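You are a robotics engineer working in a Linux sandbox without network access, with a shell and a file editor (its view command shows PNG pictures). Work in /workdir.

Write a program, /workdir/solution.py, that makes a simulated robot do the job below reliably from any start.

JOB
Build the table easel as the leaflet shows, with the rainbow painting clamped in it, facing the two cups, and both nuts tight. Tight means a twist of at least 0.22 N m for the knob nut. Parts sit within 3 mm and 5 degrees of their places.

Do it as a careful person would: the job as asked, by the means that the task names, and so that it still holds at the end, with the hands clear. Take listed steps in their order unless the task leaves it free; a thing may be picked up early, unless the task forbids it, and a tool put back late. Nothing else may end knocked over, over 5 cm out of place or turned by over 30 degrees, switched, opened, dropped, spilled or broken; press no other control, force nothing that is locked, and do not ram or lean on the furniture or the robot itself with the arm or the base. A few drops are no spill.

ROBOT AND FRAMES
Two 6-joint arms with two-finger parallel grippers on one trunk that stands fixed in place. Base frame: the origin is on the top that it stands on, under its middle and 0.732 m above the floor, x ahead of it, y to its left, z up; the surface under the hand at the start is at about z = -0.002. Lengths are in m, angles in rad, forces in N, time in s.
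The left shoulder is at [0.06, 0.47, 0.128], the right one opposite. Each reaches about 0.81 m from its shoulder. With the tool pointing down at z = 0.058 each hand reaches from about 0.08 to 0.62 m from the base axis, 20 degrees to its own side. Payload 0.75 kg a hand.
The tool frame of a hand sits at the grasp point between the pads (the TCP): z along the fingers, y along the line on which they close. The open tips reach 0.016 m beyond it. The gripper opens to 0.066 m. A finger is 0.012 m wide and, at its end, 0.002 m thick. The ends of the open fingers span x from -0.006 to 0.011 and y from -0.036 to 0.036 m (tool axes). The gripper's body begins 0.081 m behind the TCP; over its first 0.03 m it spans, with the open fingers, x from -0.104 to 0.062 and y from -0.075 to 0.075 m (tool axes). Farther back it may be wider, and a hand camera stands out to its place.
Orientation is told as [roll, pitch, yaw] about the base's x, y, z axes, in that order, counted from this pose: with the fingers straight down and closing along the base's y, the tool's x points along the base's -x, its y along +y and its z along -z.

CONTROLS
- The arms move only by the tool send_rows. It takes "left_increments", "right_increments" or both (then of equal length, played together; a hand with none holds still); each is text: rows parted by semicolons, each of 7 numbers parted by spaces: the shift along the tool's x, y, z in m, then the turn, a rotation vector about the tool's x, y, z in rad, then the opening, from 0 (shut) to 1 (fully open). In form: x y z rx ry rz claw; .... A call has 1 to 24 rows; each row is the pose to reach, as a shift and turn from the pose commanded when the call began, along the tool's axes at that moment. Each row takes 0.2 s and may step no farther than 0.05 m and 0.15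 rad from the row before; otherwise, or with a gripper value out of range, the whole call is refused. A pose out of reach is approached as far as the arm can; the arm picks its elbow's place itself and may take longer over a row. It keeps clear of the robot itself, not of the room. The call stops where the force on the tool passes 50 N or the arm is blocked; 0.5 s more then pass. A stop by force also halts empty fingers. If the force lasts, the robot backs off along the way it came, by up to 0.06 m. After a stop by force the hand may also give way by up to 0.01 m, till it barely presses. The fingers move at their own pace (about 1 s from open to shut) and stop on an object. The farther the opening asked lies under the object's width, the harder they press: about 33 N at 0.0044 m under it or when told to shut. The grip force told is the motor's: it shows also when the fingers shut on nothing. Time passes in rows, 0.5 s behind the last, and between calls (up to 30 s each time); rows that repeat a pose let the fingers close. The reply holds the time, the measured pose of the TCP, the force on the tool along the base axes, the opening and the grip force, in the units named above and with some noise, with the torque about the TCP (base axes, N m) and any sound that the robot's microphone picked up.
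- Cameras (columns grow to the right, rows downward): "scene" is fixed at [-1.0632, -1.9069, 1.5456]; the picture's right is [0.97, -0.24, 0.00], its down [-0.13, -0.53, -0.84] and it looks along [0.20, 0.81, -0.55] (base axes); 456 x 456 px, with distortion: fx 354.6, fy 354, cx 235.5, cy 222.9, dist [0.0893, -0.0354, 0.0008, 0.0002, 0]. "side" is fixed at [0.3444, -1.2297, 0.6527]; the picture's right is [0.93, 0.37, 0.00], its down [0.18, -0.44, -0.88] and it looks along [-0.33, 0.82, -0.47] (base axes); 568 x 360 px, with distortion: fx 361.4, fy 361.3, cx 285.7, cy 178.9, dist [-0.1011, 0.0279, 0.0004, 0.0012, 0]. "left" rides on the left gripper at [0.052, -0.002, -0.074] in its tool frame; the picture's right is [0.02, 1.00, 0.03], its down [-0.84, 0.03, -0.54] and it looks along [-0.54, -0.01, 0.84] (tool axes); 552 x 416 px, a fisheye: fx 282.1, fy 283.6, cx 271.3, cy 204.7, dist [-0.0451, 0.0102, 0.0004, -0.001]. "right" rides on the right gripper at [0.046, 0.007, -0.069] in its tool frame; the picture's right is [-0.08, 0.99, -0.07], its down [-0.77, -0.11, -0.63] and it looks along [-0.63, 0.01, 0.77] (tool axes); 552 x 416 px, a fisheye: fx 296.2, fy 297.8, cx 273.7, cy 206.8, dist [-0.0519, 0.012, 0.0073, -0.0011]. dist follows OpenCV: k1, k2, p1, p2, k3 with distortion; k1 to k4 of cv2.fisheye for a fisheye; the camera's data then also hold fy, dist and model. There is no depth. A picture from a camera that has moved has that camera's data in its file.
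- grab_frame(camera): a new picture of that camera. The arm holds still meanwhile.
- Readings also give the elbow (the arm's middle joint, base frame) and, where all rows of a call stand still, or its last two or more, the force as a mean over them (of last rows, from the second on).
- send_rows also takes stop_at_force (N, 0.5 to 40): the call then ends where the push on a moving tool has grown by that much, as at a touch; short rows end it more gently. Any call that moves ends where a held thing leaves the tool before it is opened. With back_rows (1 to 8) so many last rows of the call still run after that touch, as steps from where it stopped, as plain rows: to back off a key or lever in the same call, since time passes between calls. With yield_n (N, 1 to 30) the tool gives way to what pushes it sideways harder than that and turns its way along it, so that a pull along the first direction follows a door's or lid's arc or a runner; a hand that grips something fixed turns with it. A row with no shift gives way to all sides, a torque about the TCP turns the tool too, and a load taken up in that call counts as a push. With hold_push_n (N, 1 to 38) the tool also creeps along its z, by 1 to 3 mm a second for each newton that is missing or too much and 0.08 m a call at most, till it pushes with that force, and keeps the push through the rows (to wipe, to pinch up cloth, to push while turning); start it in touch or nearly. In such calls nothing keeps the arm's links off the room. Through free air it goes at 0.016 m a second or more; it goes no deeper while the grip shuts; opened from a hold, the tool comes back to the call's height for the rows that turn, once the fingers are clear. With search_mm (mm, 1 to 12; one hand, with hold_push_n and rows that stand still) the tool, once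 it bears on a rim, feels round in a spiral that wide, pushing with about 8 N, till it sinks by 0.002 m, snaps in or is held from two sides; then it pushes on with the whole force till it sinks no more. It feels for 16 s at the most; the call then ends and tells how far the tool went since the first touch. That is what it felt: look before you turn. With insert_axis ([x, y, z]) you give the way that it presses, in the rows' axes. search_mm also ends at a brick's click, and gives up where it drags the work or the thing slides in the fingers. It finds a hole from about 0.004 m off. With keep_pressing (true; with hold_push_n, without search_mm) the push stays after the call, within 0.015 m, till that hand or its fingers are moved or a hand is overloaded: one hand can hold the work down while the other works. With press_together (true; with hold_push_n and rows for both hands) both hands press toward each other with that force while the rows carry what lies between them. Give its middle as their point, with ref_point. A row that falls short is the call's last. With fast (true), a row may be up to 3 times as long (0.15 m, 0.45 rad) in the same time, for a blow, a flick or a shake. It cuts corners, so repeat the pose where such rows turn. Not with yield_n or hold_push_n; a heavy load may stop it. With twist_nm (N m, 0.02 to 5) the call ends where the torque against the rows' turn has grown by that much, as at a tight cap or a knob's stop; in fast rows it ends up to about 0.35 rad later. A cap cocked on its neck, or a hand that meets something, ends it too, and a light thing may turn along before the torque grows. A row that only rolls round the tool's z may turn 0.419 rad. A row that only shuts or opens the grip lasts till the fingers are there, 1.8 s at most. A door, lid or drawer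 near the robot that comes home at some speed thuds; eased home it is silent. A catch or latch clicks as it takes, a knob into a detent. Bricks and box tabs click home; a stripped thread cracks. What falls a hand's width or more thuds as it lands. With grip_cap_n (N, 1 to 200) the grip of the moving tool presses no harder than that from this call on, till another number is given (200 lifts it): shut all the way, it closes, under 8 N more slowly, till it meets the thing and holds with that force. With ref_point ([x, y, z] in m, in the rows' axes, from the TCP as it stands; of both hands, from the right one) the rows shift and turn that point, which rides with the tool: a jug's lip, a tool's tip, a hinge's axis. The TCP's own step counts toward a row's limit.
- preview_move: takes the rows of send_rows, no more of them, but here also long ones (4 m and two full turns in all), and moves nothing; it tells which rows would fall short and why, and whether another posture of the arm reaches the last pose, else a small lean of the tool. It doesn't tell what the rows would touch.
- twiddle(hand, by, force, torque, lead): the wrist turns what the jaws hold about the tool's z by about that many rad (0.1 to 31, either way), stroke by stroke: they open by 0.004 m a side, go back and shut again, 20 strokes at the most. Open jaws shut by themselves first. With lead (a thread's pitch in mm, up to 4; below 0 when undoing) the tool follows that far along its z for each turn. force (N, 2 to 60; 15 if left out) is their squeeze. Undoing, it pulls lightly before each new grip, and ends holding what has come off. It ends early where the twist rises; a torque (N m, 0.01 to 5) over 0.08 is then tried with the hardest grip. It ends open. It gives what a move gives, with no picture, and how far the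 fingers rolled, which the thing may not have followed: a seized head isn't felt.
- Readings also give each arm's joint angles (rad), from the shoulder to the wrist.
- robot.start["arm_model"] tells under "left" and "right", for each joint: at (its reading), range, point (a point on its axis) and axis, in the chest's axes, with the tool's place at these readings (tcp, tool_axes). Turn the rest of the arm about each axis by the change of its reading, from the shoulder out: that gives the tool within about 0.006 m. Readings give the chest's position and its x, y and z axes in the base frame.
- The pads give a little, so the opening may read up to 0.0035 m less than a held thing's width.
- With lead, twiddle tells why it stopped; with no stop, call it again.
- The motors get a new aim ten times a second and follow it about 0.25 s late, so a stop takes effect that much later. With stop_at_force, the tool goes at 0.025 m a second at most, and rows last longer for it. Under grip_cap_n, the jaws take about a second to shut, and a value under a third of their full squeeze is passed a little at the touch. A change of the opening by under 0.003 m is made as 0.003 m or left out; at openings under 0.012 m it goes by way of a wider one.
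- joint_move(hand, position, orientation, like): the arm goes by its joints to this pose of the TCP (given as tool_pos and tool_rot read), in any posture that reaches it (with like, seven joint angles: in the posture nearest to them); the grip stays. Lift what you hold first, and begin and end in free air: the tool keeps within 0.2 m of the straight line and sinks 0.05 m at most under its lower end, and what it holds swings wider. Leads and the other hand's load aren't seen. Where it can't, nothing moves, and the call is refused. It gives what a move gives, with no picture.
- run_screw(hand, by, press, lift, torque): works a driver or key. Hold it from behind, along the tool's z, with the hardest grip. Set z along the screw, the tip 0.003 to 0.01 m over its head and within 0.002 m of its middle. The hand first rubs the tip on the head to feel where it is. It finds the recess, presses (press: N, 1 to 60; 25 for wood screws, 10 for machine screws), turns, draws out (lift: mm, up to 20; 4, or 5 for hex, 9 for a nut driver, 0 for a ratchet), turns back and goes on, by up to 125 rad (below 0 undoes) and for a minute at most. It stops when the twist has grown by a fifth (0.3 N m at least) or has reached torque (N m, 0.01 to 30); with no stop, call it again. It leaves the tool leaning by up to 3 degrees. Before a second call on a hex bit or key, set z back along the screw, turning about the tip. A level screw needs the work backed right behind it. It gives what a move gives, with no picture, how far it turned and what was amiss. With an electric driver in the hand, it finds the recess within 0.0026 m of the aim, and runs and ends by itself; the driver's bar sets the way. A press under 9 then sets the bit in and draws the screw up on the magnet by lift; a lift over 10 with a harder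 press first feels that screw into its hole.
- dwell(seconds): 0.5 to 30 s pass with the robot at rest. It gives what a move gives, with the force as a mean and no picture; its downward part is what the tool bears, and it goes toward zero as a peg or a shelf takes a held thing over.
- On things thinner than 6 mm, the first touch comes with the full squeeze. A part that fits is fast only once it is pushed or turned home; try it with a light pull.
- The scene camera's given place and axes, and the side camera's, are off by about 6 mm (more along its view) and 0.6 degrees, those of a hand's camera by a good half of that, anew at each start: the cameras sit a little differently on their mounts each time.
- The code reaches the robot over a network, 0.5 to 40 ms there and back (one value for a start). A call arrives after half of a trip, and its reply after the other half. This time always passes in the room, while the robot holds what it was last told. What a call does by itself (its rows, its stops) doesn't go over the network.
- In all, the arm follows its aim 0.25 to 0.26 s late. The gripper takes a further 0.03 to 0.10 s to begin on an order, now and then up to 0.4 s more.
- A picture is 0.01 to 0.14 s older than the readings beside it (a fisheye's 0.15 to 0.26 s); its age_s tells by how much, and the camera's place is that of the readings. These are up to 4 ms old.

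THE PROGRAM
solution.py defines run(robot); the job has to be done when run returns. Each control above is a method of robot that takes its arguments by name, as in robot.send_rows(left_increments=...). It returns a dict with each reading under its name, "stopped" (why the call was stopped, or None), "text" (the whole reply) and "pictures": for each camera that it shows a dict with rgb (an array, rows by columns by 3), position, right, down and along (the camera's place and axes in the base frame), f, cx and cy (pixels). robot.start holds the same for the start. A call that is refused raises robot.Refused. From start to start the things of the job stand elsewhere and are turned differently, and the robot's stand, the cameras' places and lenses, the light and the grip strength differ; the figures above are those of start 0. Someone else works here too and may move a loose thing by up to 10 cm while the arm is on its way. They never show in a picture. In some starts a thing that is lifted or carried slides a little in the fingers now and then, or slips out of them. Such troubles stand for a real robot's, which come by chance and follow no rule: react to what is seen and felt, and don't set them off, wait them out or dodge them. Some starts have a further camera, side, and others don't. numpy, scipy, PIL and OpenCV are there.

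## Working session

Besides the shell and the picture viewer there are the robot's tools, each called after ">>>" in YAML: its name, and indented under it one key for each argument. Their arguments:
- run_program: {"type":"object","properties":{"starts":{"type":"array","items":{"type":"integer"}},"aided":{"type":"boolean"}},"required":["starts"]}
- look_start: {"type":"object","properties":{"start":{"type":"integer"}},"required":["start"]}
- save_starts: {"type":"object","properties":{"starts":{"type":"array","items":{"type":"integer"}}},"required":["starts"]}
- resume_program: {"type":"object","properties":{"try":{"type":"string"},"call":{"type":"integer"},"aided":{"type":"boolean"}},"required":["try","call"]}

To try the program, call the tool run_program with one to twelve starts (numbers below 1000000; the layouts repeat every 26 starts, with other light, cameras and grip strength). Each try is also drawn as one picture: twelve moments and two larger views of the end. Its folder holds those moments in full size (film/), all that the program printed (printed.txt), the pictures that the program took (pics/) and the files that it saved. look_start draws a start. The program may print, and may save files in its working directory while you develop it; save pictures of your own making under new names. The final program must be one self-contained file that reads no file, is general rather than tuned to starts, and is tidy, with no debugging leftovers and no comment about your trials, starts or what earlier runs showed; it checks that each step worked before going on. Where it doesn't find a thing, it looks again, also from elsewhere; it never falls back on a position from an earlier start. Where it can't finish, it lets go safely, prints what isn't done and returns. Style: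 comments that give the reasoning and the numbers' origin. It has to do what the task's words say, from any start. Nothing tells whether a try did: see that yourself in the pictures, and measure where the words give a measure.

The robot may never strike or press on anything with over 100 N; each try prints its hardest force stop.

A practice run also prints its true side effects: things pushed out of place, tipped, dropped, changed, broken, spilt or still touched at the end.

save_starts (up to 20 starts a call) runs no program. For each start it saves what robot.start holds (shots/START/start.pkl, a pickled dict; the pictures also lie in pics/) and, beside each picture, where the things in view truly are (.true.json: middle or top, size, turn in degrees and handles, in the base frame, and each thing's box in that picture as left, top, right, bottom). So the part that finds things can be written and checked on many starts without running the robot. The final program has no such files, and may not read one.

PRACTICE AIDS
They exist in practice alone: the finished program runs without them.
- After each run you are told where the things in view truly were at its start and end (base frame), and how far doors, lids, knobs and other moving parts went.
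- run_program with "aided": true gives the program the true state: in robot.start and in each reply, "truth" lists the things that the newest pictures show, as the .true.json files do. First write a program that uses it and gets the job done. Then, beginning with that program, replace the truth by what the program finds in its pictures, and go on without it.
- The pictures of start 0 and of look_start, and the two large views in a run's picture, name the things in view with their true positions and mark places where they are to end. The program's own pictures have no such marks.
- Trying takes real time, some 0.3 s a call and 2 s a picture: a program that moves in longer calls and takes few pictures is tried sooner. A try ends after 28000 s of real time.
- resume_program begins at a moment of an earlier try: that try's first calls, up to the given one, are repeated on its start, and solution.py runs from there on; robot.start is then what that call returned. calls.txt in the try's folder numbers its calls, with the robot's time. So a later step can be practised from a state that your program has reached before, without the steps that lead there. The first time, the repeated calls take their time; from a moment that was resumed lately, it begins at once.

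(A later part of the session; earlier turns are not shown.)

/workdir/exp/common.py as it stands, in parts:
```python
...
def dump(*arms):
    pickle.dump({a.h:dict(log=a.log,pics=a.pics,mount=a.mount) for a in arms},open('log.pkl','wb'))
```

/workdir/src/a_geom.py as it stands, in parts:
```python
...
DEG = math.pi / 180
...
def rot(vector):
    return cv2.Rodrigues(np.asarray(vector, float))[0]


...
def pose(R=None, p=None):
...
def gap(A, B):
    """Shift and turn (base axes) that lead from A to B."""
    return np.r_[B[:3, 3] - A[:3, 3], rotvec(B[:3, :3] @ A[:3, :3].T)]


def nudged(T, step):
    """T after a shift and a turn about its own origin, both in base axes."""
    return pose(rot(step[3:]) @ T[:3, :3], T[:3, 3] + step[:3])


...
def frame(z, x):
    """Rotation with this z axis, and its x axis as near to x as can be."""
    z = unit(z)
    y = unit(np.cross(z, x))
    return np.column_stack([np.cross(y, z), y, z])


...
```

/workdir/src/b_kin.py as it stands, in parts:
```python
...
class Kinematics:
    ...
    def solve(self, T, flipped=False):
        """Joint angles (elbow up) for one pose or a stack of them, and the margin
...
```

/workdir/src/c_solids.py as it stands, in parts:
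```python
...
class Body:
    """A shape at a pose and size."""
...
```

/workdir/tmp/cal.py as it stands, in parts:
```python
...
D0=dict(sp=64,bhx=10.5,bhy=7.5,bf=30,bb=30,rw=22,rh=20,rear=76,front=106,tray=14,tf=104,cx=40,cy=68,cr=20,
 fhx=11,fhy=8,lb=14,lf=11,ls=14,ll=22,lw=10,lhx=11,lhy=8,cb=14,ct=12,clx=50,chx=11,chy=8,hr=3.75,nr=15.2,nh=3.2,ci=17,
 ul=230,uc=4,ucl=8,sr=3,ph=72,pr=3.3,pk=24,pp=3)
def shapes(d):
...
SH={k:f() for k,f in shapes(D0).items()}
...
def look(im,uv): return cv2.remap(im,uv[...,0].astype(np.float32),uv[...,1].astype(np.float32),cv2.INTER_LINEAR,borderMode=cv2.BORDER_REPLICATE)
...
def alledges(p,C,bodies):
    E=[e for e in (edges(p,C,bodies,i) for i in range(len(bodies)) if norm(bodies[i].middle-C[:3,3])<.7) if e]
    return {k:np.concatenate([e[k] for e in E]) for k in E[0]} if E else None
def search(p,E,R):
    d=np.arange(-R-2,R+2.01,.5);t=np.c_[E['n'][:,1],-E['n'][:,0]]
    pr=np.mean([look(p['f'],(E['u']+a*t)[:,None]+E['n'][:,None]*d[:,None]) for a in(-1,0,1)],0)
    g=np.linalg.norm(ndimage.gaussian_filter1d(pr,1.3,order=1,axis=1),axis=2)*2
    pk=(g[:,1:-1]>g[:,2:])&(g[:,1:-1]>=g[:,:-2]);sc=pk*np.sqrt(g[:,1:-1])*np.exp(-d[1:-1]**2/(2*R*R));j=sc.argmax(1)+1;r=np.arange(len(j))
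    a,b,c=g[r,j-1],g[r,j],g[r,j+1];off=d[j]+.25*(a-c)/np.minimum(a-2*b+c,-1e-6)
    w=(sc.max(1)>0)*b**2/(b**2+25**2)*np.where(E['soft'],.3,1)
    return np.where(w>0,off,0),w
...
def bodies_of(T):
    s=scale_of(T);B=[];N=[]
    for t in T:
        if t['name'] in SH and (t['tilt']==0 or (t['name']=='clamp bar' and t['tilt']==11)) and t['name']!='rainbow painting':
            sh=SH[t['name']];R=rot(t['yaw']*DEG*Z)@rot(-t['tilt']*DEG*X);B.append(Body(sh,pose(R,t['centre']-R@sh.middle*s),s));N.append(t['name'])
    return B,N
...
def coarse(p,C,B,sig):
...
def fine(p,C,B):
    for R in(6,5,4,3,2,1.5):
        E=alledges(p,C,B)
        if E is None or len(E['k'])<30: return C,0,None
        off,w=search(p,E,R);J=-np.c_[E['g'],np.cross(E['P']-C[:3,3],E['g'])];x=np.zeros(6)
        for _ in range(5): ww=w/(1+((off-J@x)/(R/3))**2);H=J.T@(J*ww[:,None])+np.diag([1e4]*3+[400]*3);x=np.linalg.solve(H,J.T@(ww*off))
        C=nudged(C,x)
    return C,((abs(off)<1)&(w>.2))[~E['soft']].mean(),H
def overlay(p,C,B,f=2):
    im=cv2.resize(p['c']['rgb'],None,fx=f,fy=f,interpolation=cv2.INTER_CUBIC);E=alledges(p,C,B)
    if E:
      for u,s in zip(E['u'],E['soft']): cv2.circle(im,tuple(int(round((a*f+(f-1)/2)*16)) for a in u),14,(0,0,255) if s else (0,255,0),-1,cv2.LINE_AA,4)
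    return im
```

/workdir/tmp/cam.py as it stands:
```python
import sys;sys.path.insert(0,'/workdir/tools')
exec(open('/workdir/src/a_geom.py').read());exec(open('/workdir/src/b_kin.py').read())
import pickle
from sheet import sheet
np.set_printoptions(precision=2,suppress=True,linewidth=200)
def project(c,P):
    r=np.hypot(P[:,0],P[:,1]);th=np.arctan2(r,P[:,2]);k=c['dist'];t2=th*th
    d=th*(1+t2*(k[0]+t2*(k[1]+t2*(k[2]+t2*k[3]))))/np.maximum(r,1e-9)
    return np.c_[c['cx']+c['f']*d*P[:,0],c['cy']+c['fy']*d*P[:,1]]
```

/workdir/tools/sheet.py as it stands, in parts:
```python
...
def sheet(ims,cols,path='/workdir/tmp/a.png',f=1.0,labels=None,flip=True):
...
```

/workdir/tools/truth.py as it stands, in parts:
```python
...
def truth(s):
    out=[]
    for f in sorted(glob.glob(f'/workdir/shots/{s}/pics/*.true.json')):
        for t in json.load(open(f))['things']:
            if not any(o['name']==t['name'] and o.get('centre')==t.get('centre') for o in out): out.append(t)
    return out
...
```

View /workdir/tmp/a.png

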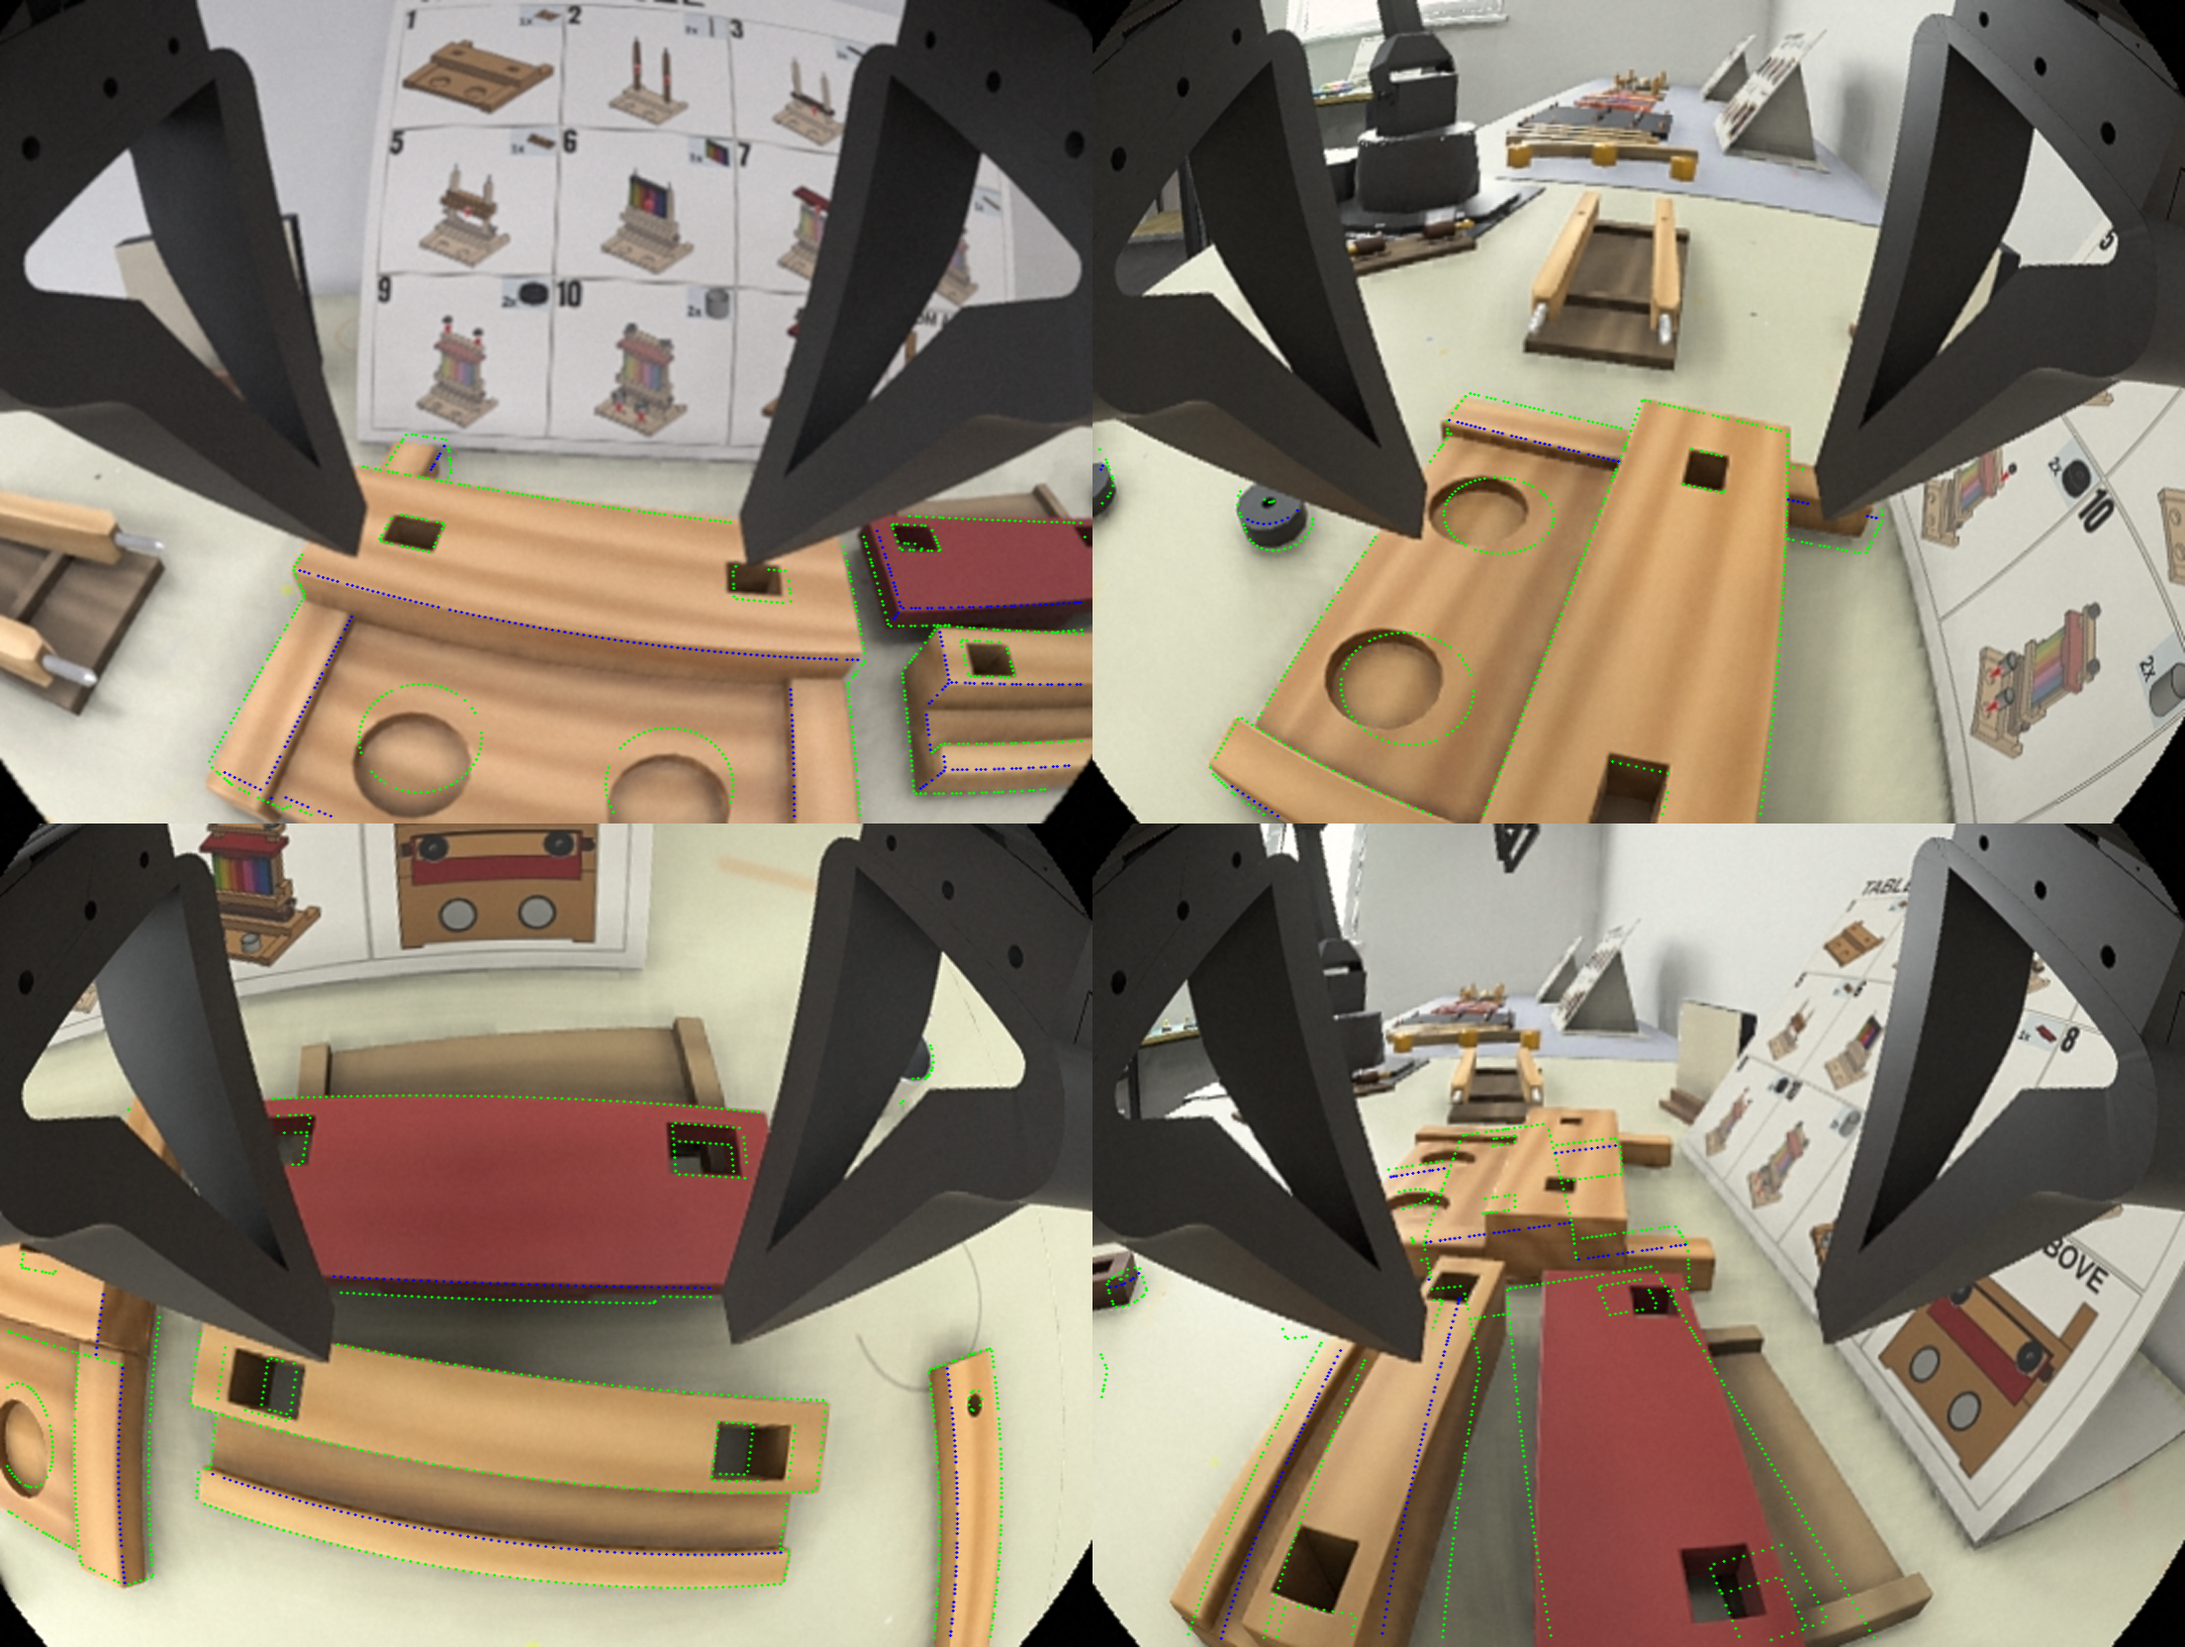

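```bash
cd /workdir; cat >> tmp/cal.py <<'E'
def ba(P,B,N,D,names,sched,T0):
    global SH
    for R in sched:
        mk=shapes(D);SH={k:mk[k]() for k in set(N)}
        dP={}
        for j,nm in enumerate(names):
            mk2=shapes({**D,nm:D[nm]+.003})
            for k in DEP.setdefault(nm,list(set(N))):
                s2=mk2[k]()
                from scipy.spatial import cKDTree
                dd,ii=cKDTree(s2.points).query(SH[k].points);v=(s2.points[ii]-SH[k].points)/.003*(dd<2e-5)[:,None]
                if abs(v).max()>1e-5: dP[nm,k]=v
            DEP[nm]=[k for (a,k) in dP if a==nm]
        for b,n in zip(B,N): b.shape=SH[n]
        n=6*len(P)+6*len(B)+len(names)+1;o=6*len(P);o2=o+6*len(B);Js=[]
        for i,p in enumerate(P):
            E=alledges(p,p['C'],B);off,w=search(p,E,R);J=np.zeros((len(w),n),np.float32)
            J[:,6*i:6*i+6]=-np.c_[E['g'],np.cross(E['P']-p['C'][:3,3],E['g'])]
            for k,b in enumerate(B):
                m=E['i']==k;J[m,o+6*k:o+6*k+6]=np.c_[E['g'][m],np.cross(E['P'][m]-b.T[:3,3],E['g'][m])]
                for j,nm in enumerate(names):
                    if (nm,N[k]) in dP: J[m,o2+j]=(E['g'][m]*(dP[nm,N[k]][E['k'][m]]@b.T[:3,:3].T)).sum(1)*b.size
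            J[:,-1]=np.sign(look(p['f'],(E['u']+E['n']*(off[:,None]+1.5))[:,None]).sum((1,2))-look(p['f'],(E['u']+E['n']*(off[:,None]-1.5))[:,None]).sum((1,2)))
            Js.append((J,off,w));p['qual']=((abs(off)<1)&(w>.2))[~E['soft']].mean()
        J,off,w=[np.concatenate(a) for a in zip(*Js)];x=np.zeros(n);J=J.astype(float)
        pw=np.r_[np.tile([1e4]*3+[400]*3,len(P)),np.concatenate([[6e7]*3+([100]*3 if nn in('upright','ledge peg') else [1e4,1e4,1e5] if nn=='clamp bar' else [1e8,1e8,1e5]) for nn in N]),np.full(len(names),.1),1]
        pm=np.zeros(n)
        for k,b in enumerate(B): pm[o+6*k:o+6*k+6]=gap(b.T,T0[k]);pm[o+6*k:o+6*k+3]=CEN[k]-b.middle
        A=np.eye(n)
        for k,b in enumerate(B): A[o+6*k:o+6*k+3,o+6*k+3:o+6*k+6]=np.cross(np.eye(3),b.middle-b.T[:3,3]).T
        for _ in range(4): ww=w/(1+((off-J@x)/(R/3))**2);H=J.T@(J*ww[:,None])+A.T@(A*pw[:,None]);x=np.linalg.solve(H,J.T@(ww*off)+A.T@(pw*pm))
        for i,p in enumerate(P): p['C']=nudged(p['C'],x[6*i:6*i+6]);p['H']=H[6*i:6*i+6,6*i:6*i+6]
        for k,b in enumerate(B): b.T=nudged(b.T,x[o+6*k:o+6*k+6])
        for j,nm in enumerate(names): D[nm]+=x[o2+j]
        print(R,'med',np.median(abs(off[w>.3])).round(3),'bias',x[-1].round(2))
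DEP={}
E
cat > tmp/c2.py <<'E'
exec(open('/workdir/tmp/cal.py').read())
P=pickle.load(open('/workdir/tmp/P4.pkl','rb'))
D0.update(sp=62.5,cy=76,cx=39,rear=72,front=110,cr=19,tf=106);SH={k:f() for k,f in shapes(D0).items()}
T=truth(4);B,N=bodies_of(T);s=B[0].size;print(s)
for p in P:
    if p['qual']>0:
        C0=nudged(p['C0'],np.r_[0,0,0,p['T'][:3,2]*(-4 if p['h']=='left' else -8.5)*DEG])
        C=coarse(p,C0,B,np.array([.006]*3+[.03]*3))
        if C is not None:
            r=fine(p,C,B);r0=fine(p,p['C'],B);p['C'],p['qual'],p['H']=r if r[1]>r0[1] else r0
ups=[t for t in T if t['name']=='upright'];pegs=[t for t in T if t['name']=='ledge peg']
def sc(b):
    v=0
    for p in [P[i] for i in(0,2,7,9,10,16,38,39,40)]:
        E=alledges(p,p['C'],[b])
        if E: off,w=search(p,E,4);v+=(w*np.exp(-off**2/8)).sum()
    return v
for t,ys in zip(ups+pegs,[range(-100,-70)]*2+[[-129],[51]]):
    sh=SH[t['name']];c=[]
    for y in ys: R=frame(rot(y*DEG*Z)@X,Z);c.append(Body(sh,pose(R,t['centre']-R@sh.middle*s),s))
    B.append(max(c,key=sc));N.append(t['name'])
for i,y in((-2,51),(-1,-129)): R=frame(rot(y*DEG*Z)@X,Z);B[i].T=pose(R,B[i].middle-R@B[i].shape.middle*s)
CEN=[b.middle for b in B]
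for i in(5,6,7,8,9,10,11,12,37):
    p=P[i];C0=nudged(p['C0'],np.r_[-.005,0,0,p['T'][:3,2]*-4*DEG]);p['C'],p['qual'],p['H']=fine(p,coarse(p,C0,B,np.array([.005]*3+[.04]*3)),B)
Q=[p for p in P if p['qual']>.4]
ba(Q,B,N,D0,list(D0),(6,5,4,4,3,3,2,2,1.5,1.5),[b.T for b in B])
print({k:round(float(v),2) for k,v in D0.items()});print([(i,round(p['qual'],2)) for i,p in enumerate(P) if p['qual']<.7])
pickle.dump((Q,D0,[b.T for b in B],N,s),open('/workdir/tmp/P4b.pkl','wb'))
sheet([overlay(P[i],P[i]['C'],B)[:560] for i in(2,16,19,24,8,11)],2,f=.9)
E
time python3 tmp/c2.py
```

```text
1.0511867266591675
6 med 0.56 bias -0.17
5 med 0.353 bias -0.18
4 med 0.321 bias -0.19
4 med 0.314 bias -0.19
3 med 0.305 bias -0.19
3 med 0.297 bias -0.19
2 med 0.288 bias -0.19
2 med 0.281 bias -0.19
1.5 med 0.279 bias -0.19
1.5 med 0.274 bias -0.19
{'sp': 62.08, 'bhx': 10.28, 'bhy': 7.29, 'bf': 29.89, 'bb': 29.77, 'rw': 21.25, 'rh': 19.54, 'rear': 69.69, 'front': 111.85, 'tray': 14.03, 'tf': 108.08, 'cx': 40.06, 'cy': 78.17, 'cr': 18.87, 'fhx': 10.87, 'fhy': 7.8, 'lb': 13.89, 'lf': 10.87, 'ls': 14.02, 'll': 20.66, 'lw': 10.83, 'lhx': 10.49, 'lhy': 7.45, 'cb': 14.25, 'ct': 12.67, 'clx': 48.44, 'chx': 10.93, 'chy': 7.99, 'hr': 4.28, 'nr': 15.01, 'nh': 3.15, 'ci': 16.82, 'ul': 224.93, 'uc': 3.27, 'ucl': 5.05, 'sr': 2.8, 'ph': 68.85, 'pr': 3.02, 'pk': 24.22, 'pp': 2.28}
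[(7, np.float64(0.62)), (11, np.float64(0.66)), (31, 0), (32, 0), (33, 0), (34, 0), (35, 0), (36, 0)]
real	0m39.300s
user	0m43.284s
sys	0m1.600s
```

View /workdir/tmp/a.png

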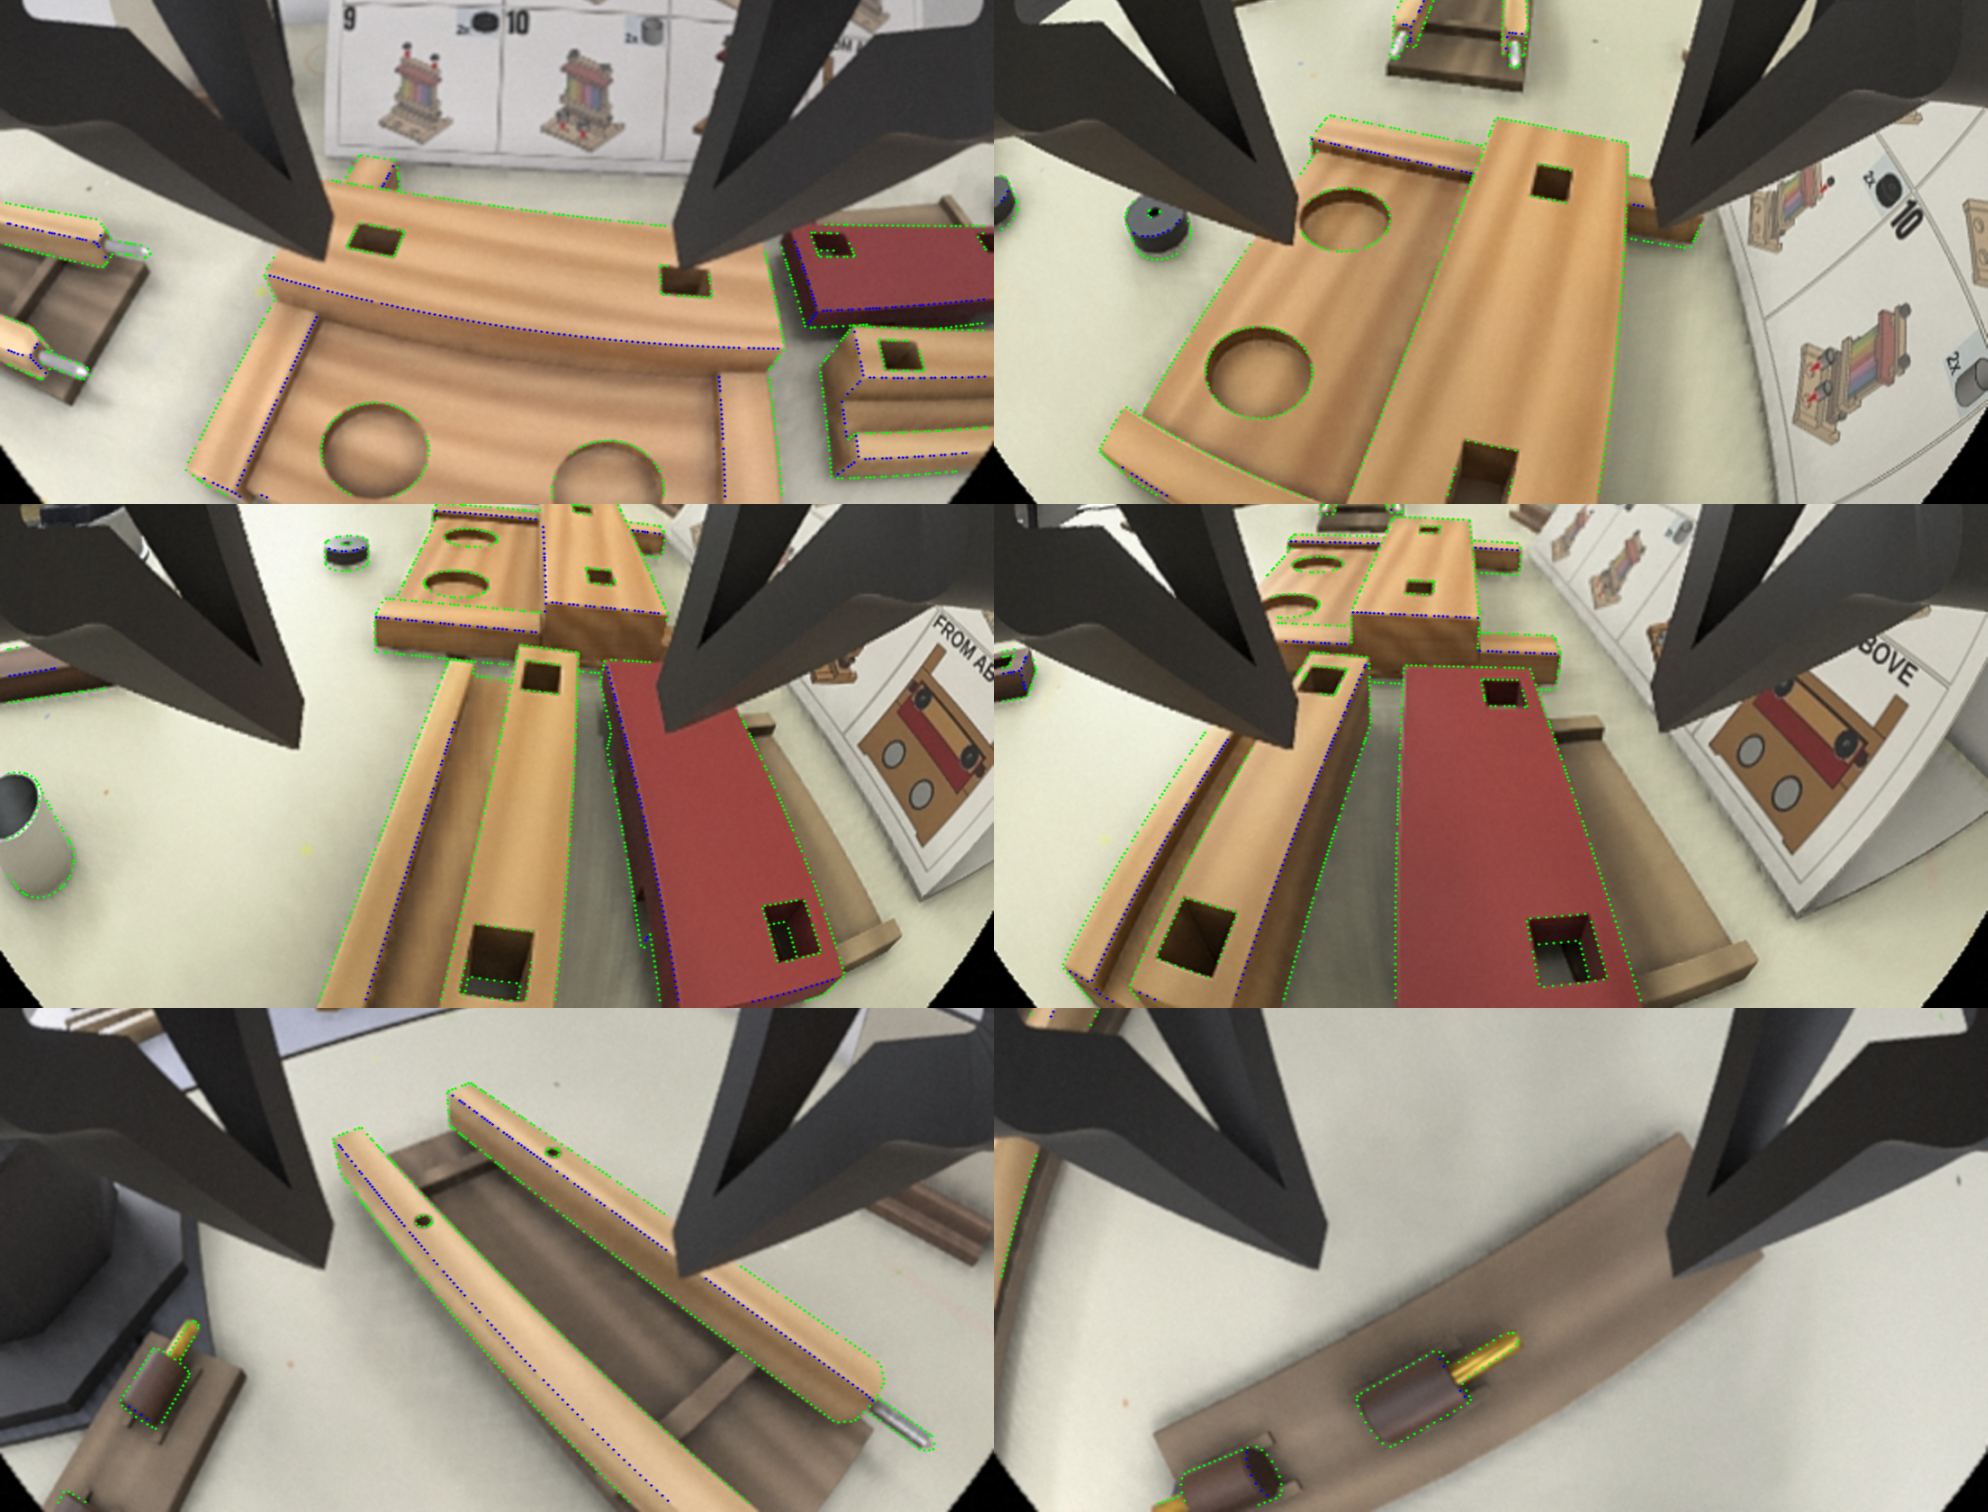

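```bash
cd /workdir && ls -la . src exp tmp tools runs | head -150
```

```text
.:
total 60
drwxr-xr-x 11 agent agent  4096 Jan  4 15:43 .
drwxr-xr-x 22 root  root   4096 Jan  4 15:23 ..
drwxr-xr-x  2 agent agent  4096 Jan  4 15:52 __pycache__
drwxr-xr-x  2 agent agent  4096 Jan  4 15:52 exp
drwxr-xr-x  2 agent agent  4096 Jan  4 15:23 pics
drwxr-xr-x 18 agent agent  4096 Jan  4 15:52 runs
drwxr-xr-x 36 agent agent  4096 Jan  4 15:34 shots
-rw-r--r--  1 agent agent 10128 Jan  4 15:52 solution.py
drwxr-xr-x  2 agent agent  4096 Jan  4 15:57 src
drwxr-xr-x  3 agent agent  4096 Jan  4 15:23 start0
drwxr-xr-x  2 agent agent  4096 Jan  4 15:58 tmp
drwxr-xr-x  2 agent agent  4096 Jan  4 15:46 tools

exp:
total 24
drwxr-xr-x  2 agent agent 4096 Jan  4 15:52 .
drwxr-xr-x 11 agent agent 4096 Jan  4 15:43 ..
-rw-r--r--  1 agent agent 2871 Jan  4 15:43 common.py
-rw-r--r--  1 agent agent 1775 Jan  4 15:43 e1.py
-rw-r--r--  1 agent agent  655 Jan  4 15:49 e2.py
-rw-r--r--  1 agent agent 1190 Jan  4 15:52 e3.py

runs:
total 72
drwxr-xr-x 18 agent agent 4096 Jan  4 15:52 .
drwxr-xr-x 11 agent agent 4096 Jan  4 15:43 ..
drwxr-xr-x  3 agent agent 4096 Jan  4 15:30 003_start4
drwxr-xr-x  4 agent agent 4096 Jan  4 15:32 004_start4
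drwxr-xr-x  4 agent agent 4096 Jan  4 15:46 006_start4
drwxr-xr-x  4 agent agent 4096 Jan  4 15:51 007_start0
drwxr-xr-x  4 agent agent 4096 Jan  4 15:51 007_start1
drwxr-xr-x  4 agent agent 4096 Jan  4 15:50 007_start10
drwxr-xr-x  4 agent agent 4096 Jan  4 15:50 007_start11
drwxr-xr-x  4 agent agent 4096 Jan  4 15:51 007_start2
drwxr-xr-x  4 agent agent 4096 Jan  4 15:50 007_start3
drwxr-xr-x  4 agent agent 4096 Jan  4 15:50 007_start4
drwxr-xr-x  4 agent agent 4096 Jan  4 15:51 007_start5
drwxr-xr-x  4 agent agent 4096 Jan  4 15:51 007_start6
drwxr-xr-x  4 agent agent 4096 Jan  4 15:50 007_start7
drwxr-xr-x  4 agent agent 4096 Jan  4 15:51 007_start8
drwxr-xr-x  4 agent agent 4096 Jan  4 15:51 007_start9
drwxr-xr-x  4 agent agent 4096 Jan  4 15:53 008_start4

src:
total 24
drwxr-xr-x  2 agent agent 4096 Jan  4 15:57 .
drwxr-xr-x 11 agent agent 4096 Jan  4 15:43 ..
-rw-r--r--  1 agent agent 2335 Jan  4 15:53 a_geom.py
-rw-r--r--  1 agent agent 3769 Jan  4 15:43 b_kin.py
-rw-r--r--  1 agent agent 6194 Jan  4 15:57 c_solids.py

tmp:
total 309748
drwxr-xr-x  2 agent agent      4096 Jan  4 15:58 .
drwxr-xr-x 11 agent agent      4096 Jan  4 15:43 ..
-rw-r--r--  1 agent agent 165981727 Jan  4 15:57 P4.pkl
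-rw-r--r--  1 agent agent 145297860 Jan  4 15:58 P4b.pkl
-rw-r--r--  1 agent agent   3498495 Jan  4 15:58 a.png
-rw-r--r--  1 agent agent   1757720 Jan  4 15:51 b.png
-rw-r--r--  1 agent agent       693 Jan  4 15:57 c1.py
-rw-r--r--  1 agent agent      1719 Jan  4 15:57 c2.py
-rw-r--r--  1 agent agent      9740 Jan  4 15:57 cal.py
-rw-r--r--  1 agent agent       463 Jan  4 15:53 cam.py
-rw-r--r--  1 agent agent      1459 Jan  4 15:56 fing.pkl
-rw-r--r--  1 agent agent      3267 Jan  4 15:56 fing.py
-rw-r--r--  1 agent agent    338308 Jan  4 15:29 lay1.png
-rw-r--r--  1 agent agent    248988 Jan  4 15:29 lay2.png

tools:
total 20
drwxr-xr-x  2 agent agent 4096 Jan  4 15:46 .
drwxr-xr-x 11 agent agent 4096 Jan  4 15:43 ..
-rwxr-xr-x  1 agent agent  191 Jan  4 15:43 mk.sh
-rw-r--r--  1 agent agent  587 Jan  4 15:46 sheet.py
-rw-r--r--  1 agent agent 1638 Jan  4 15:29 truth.py
```

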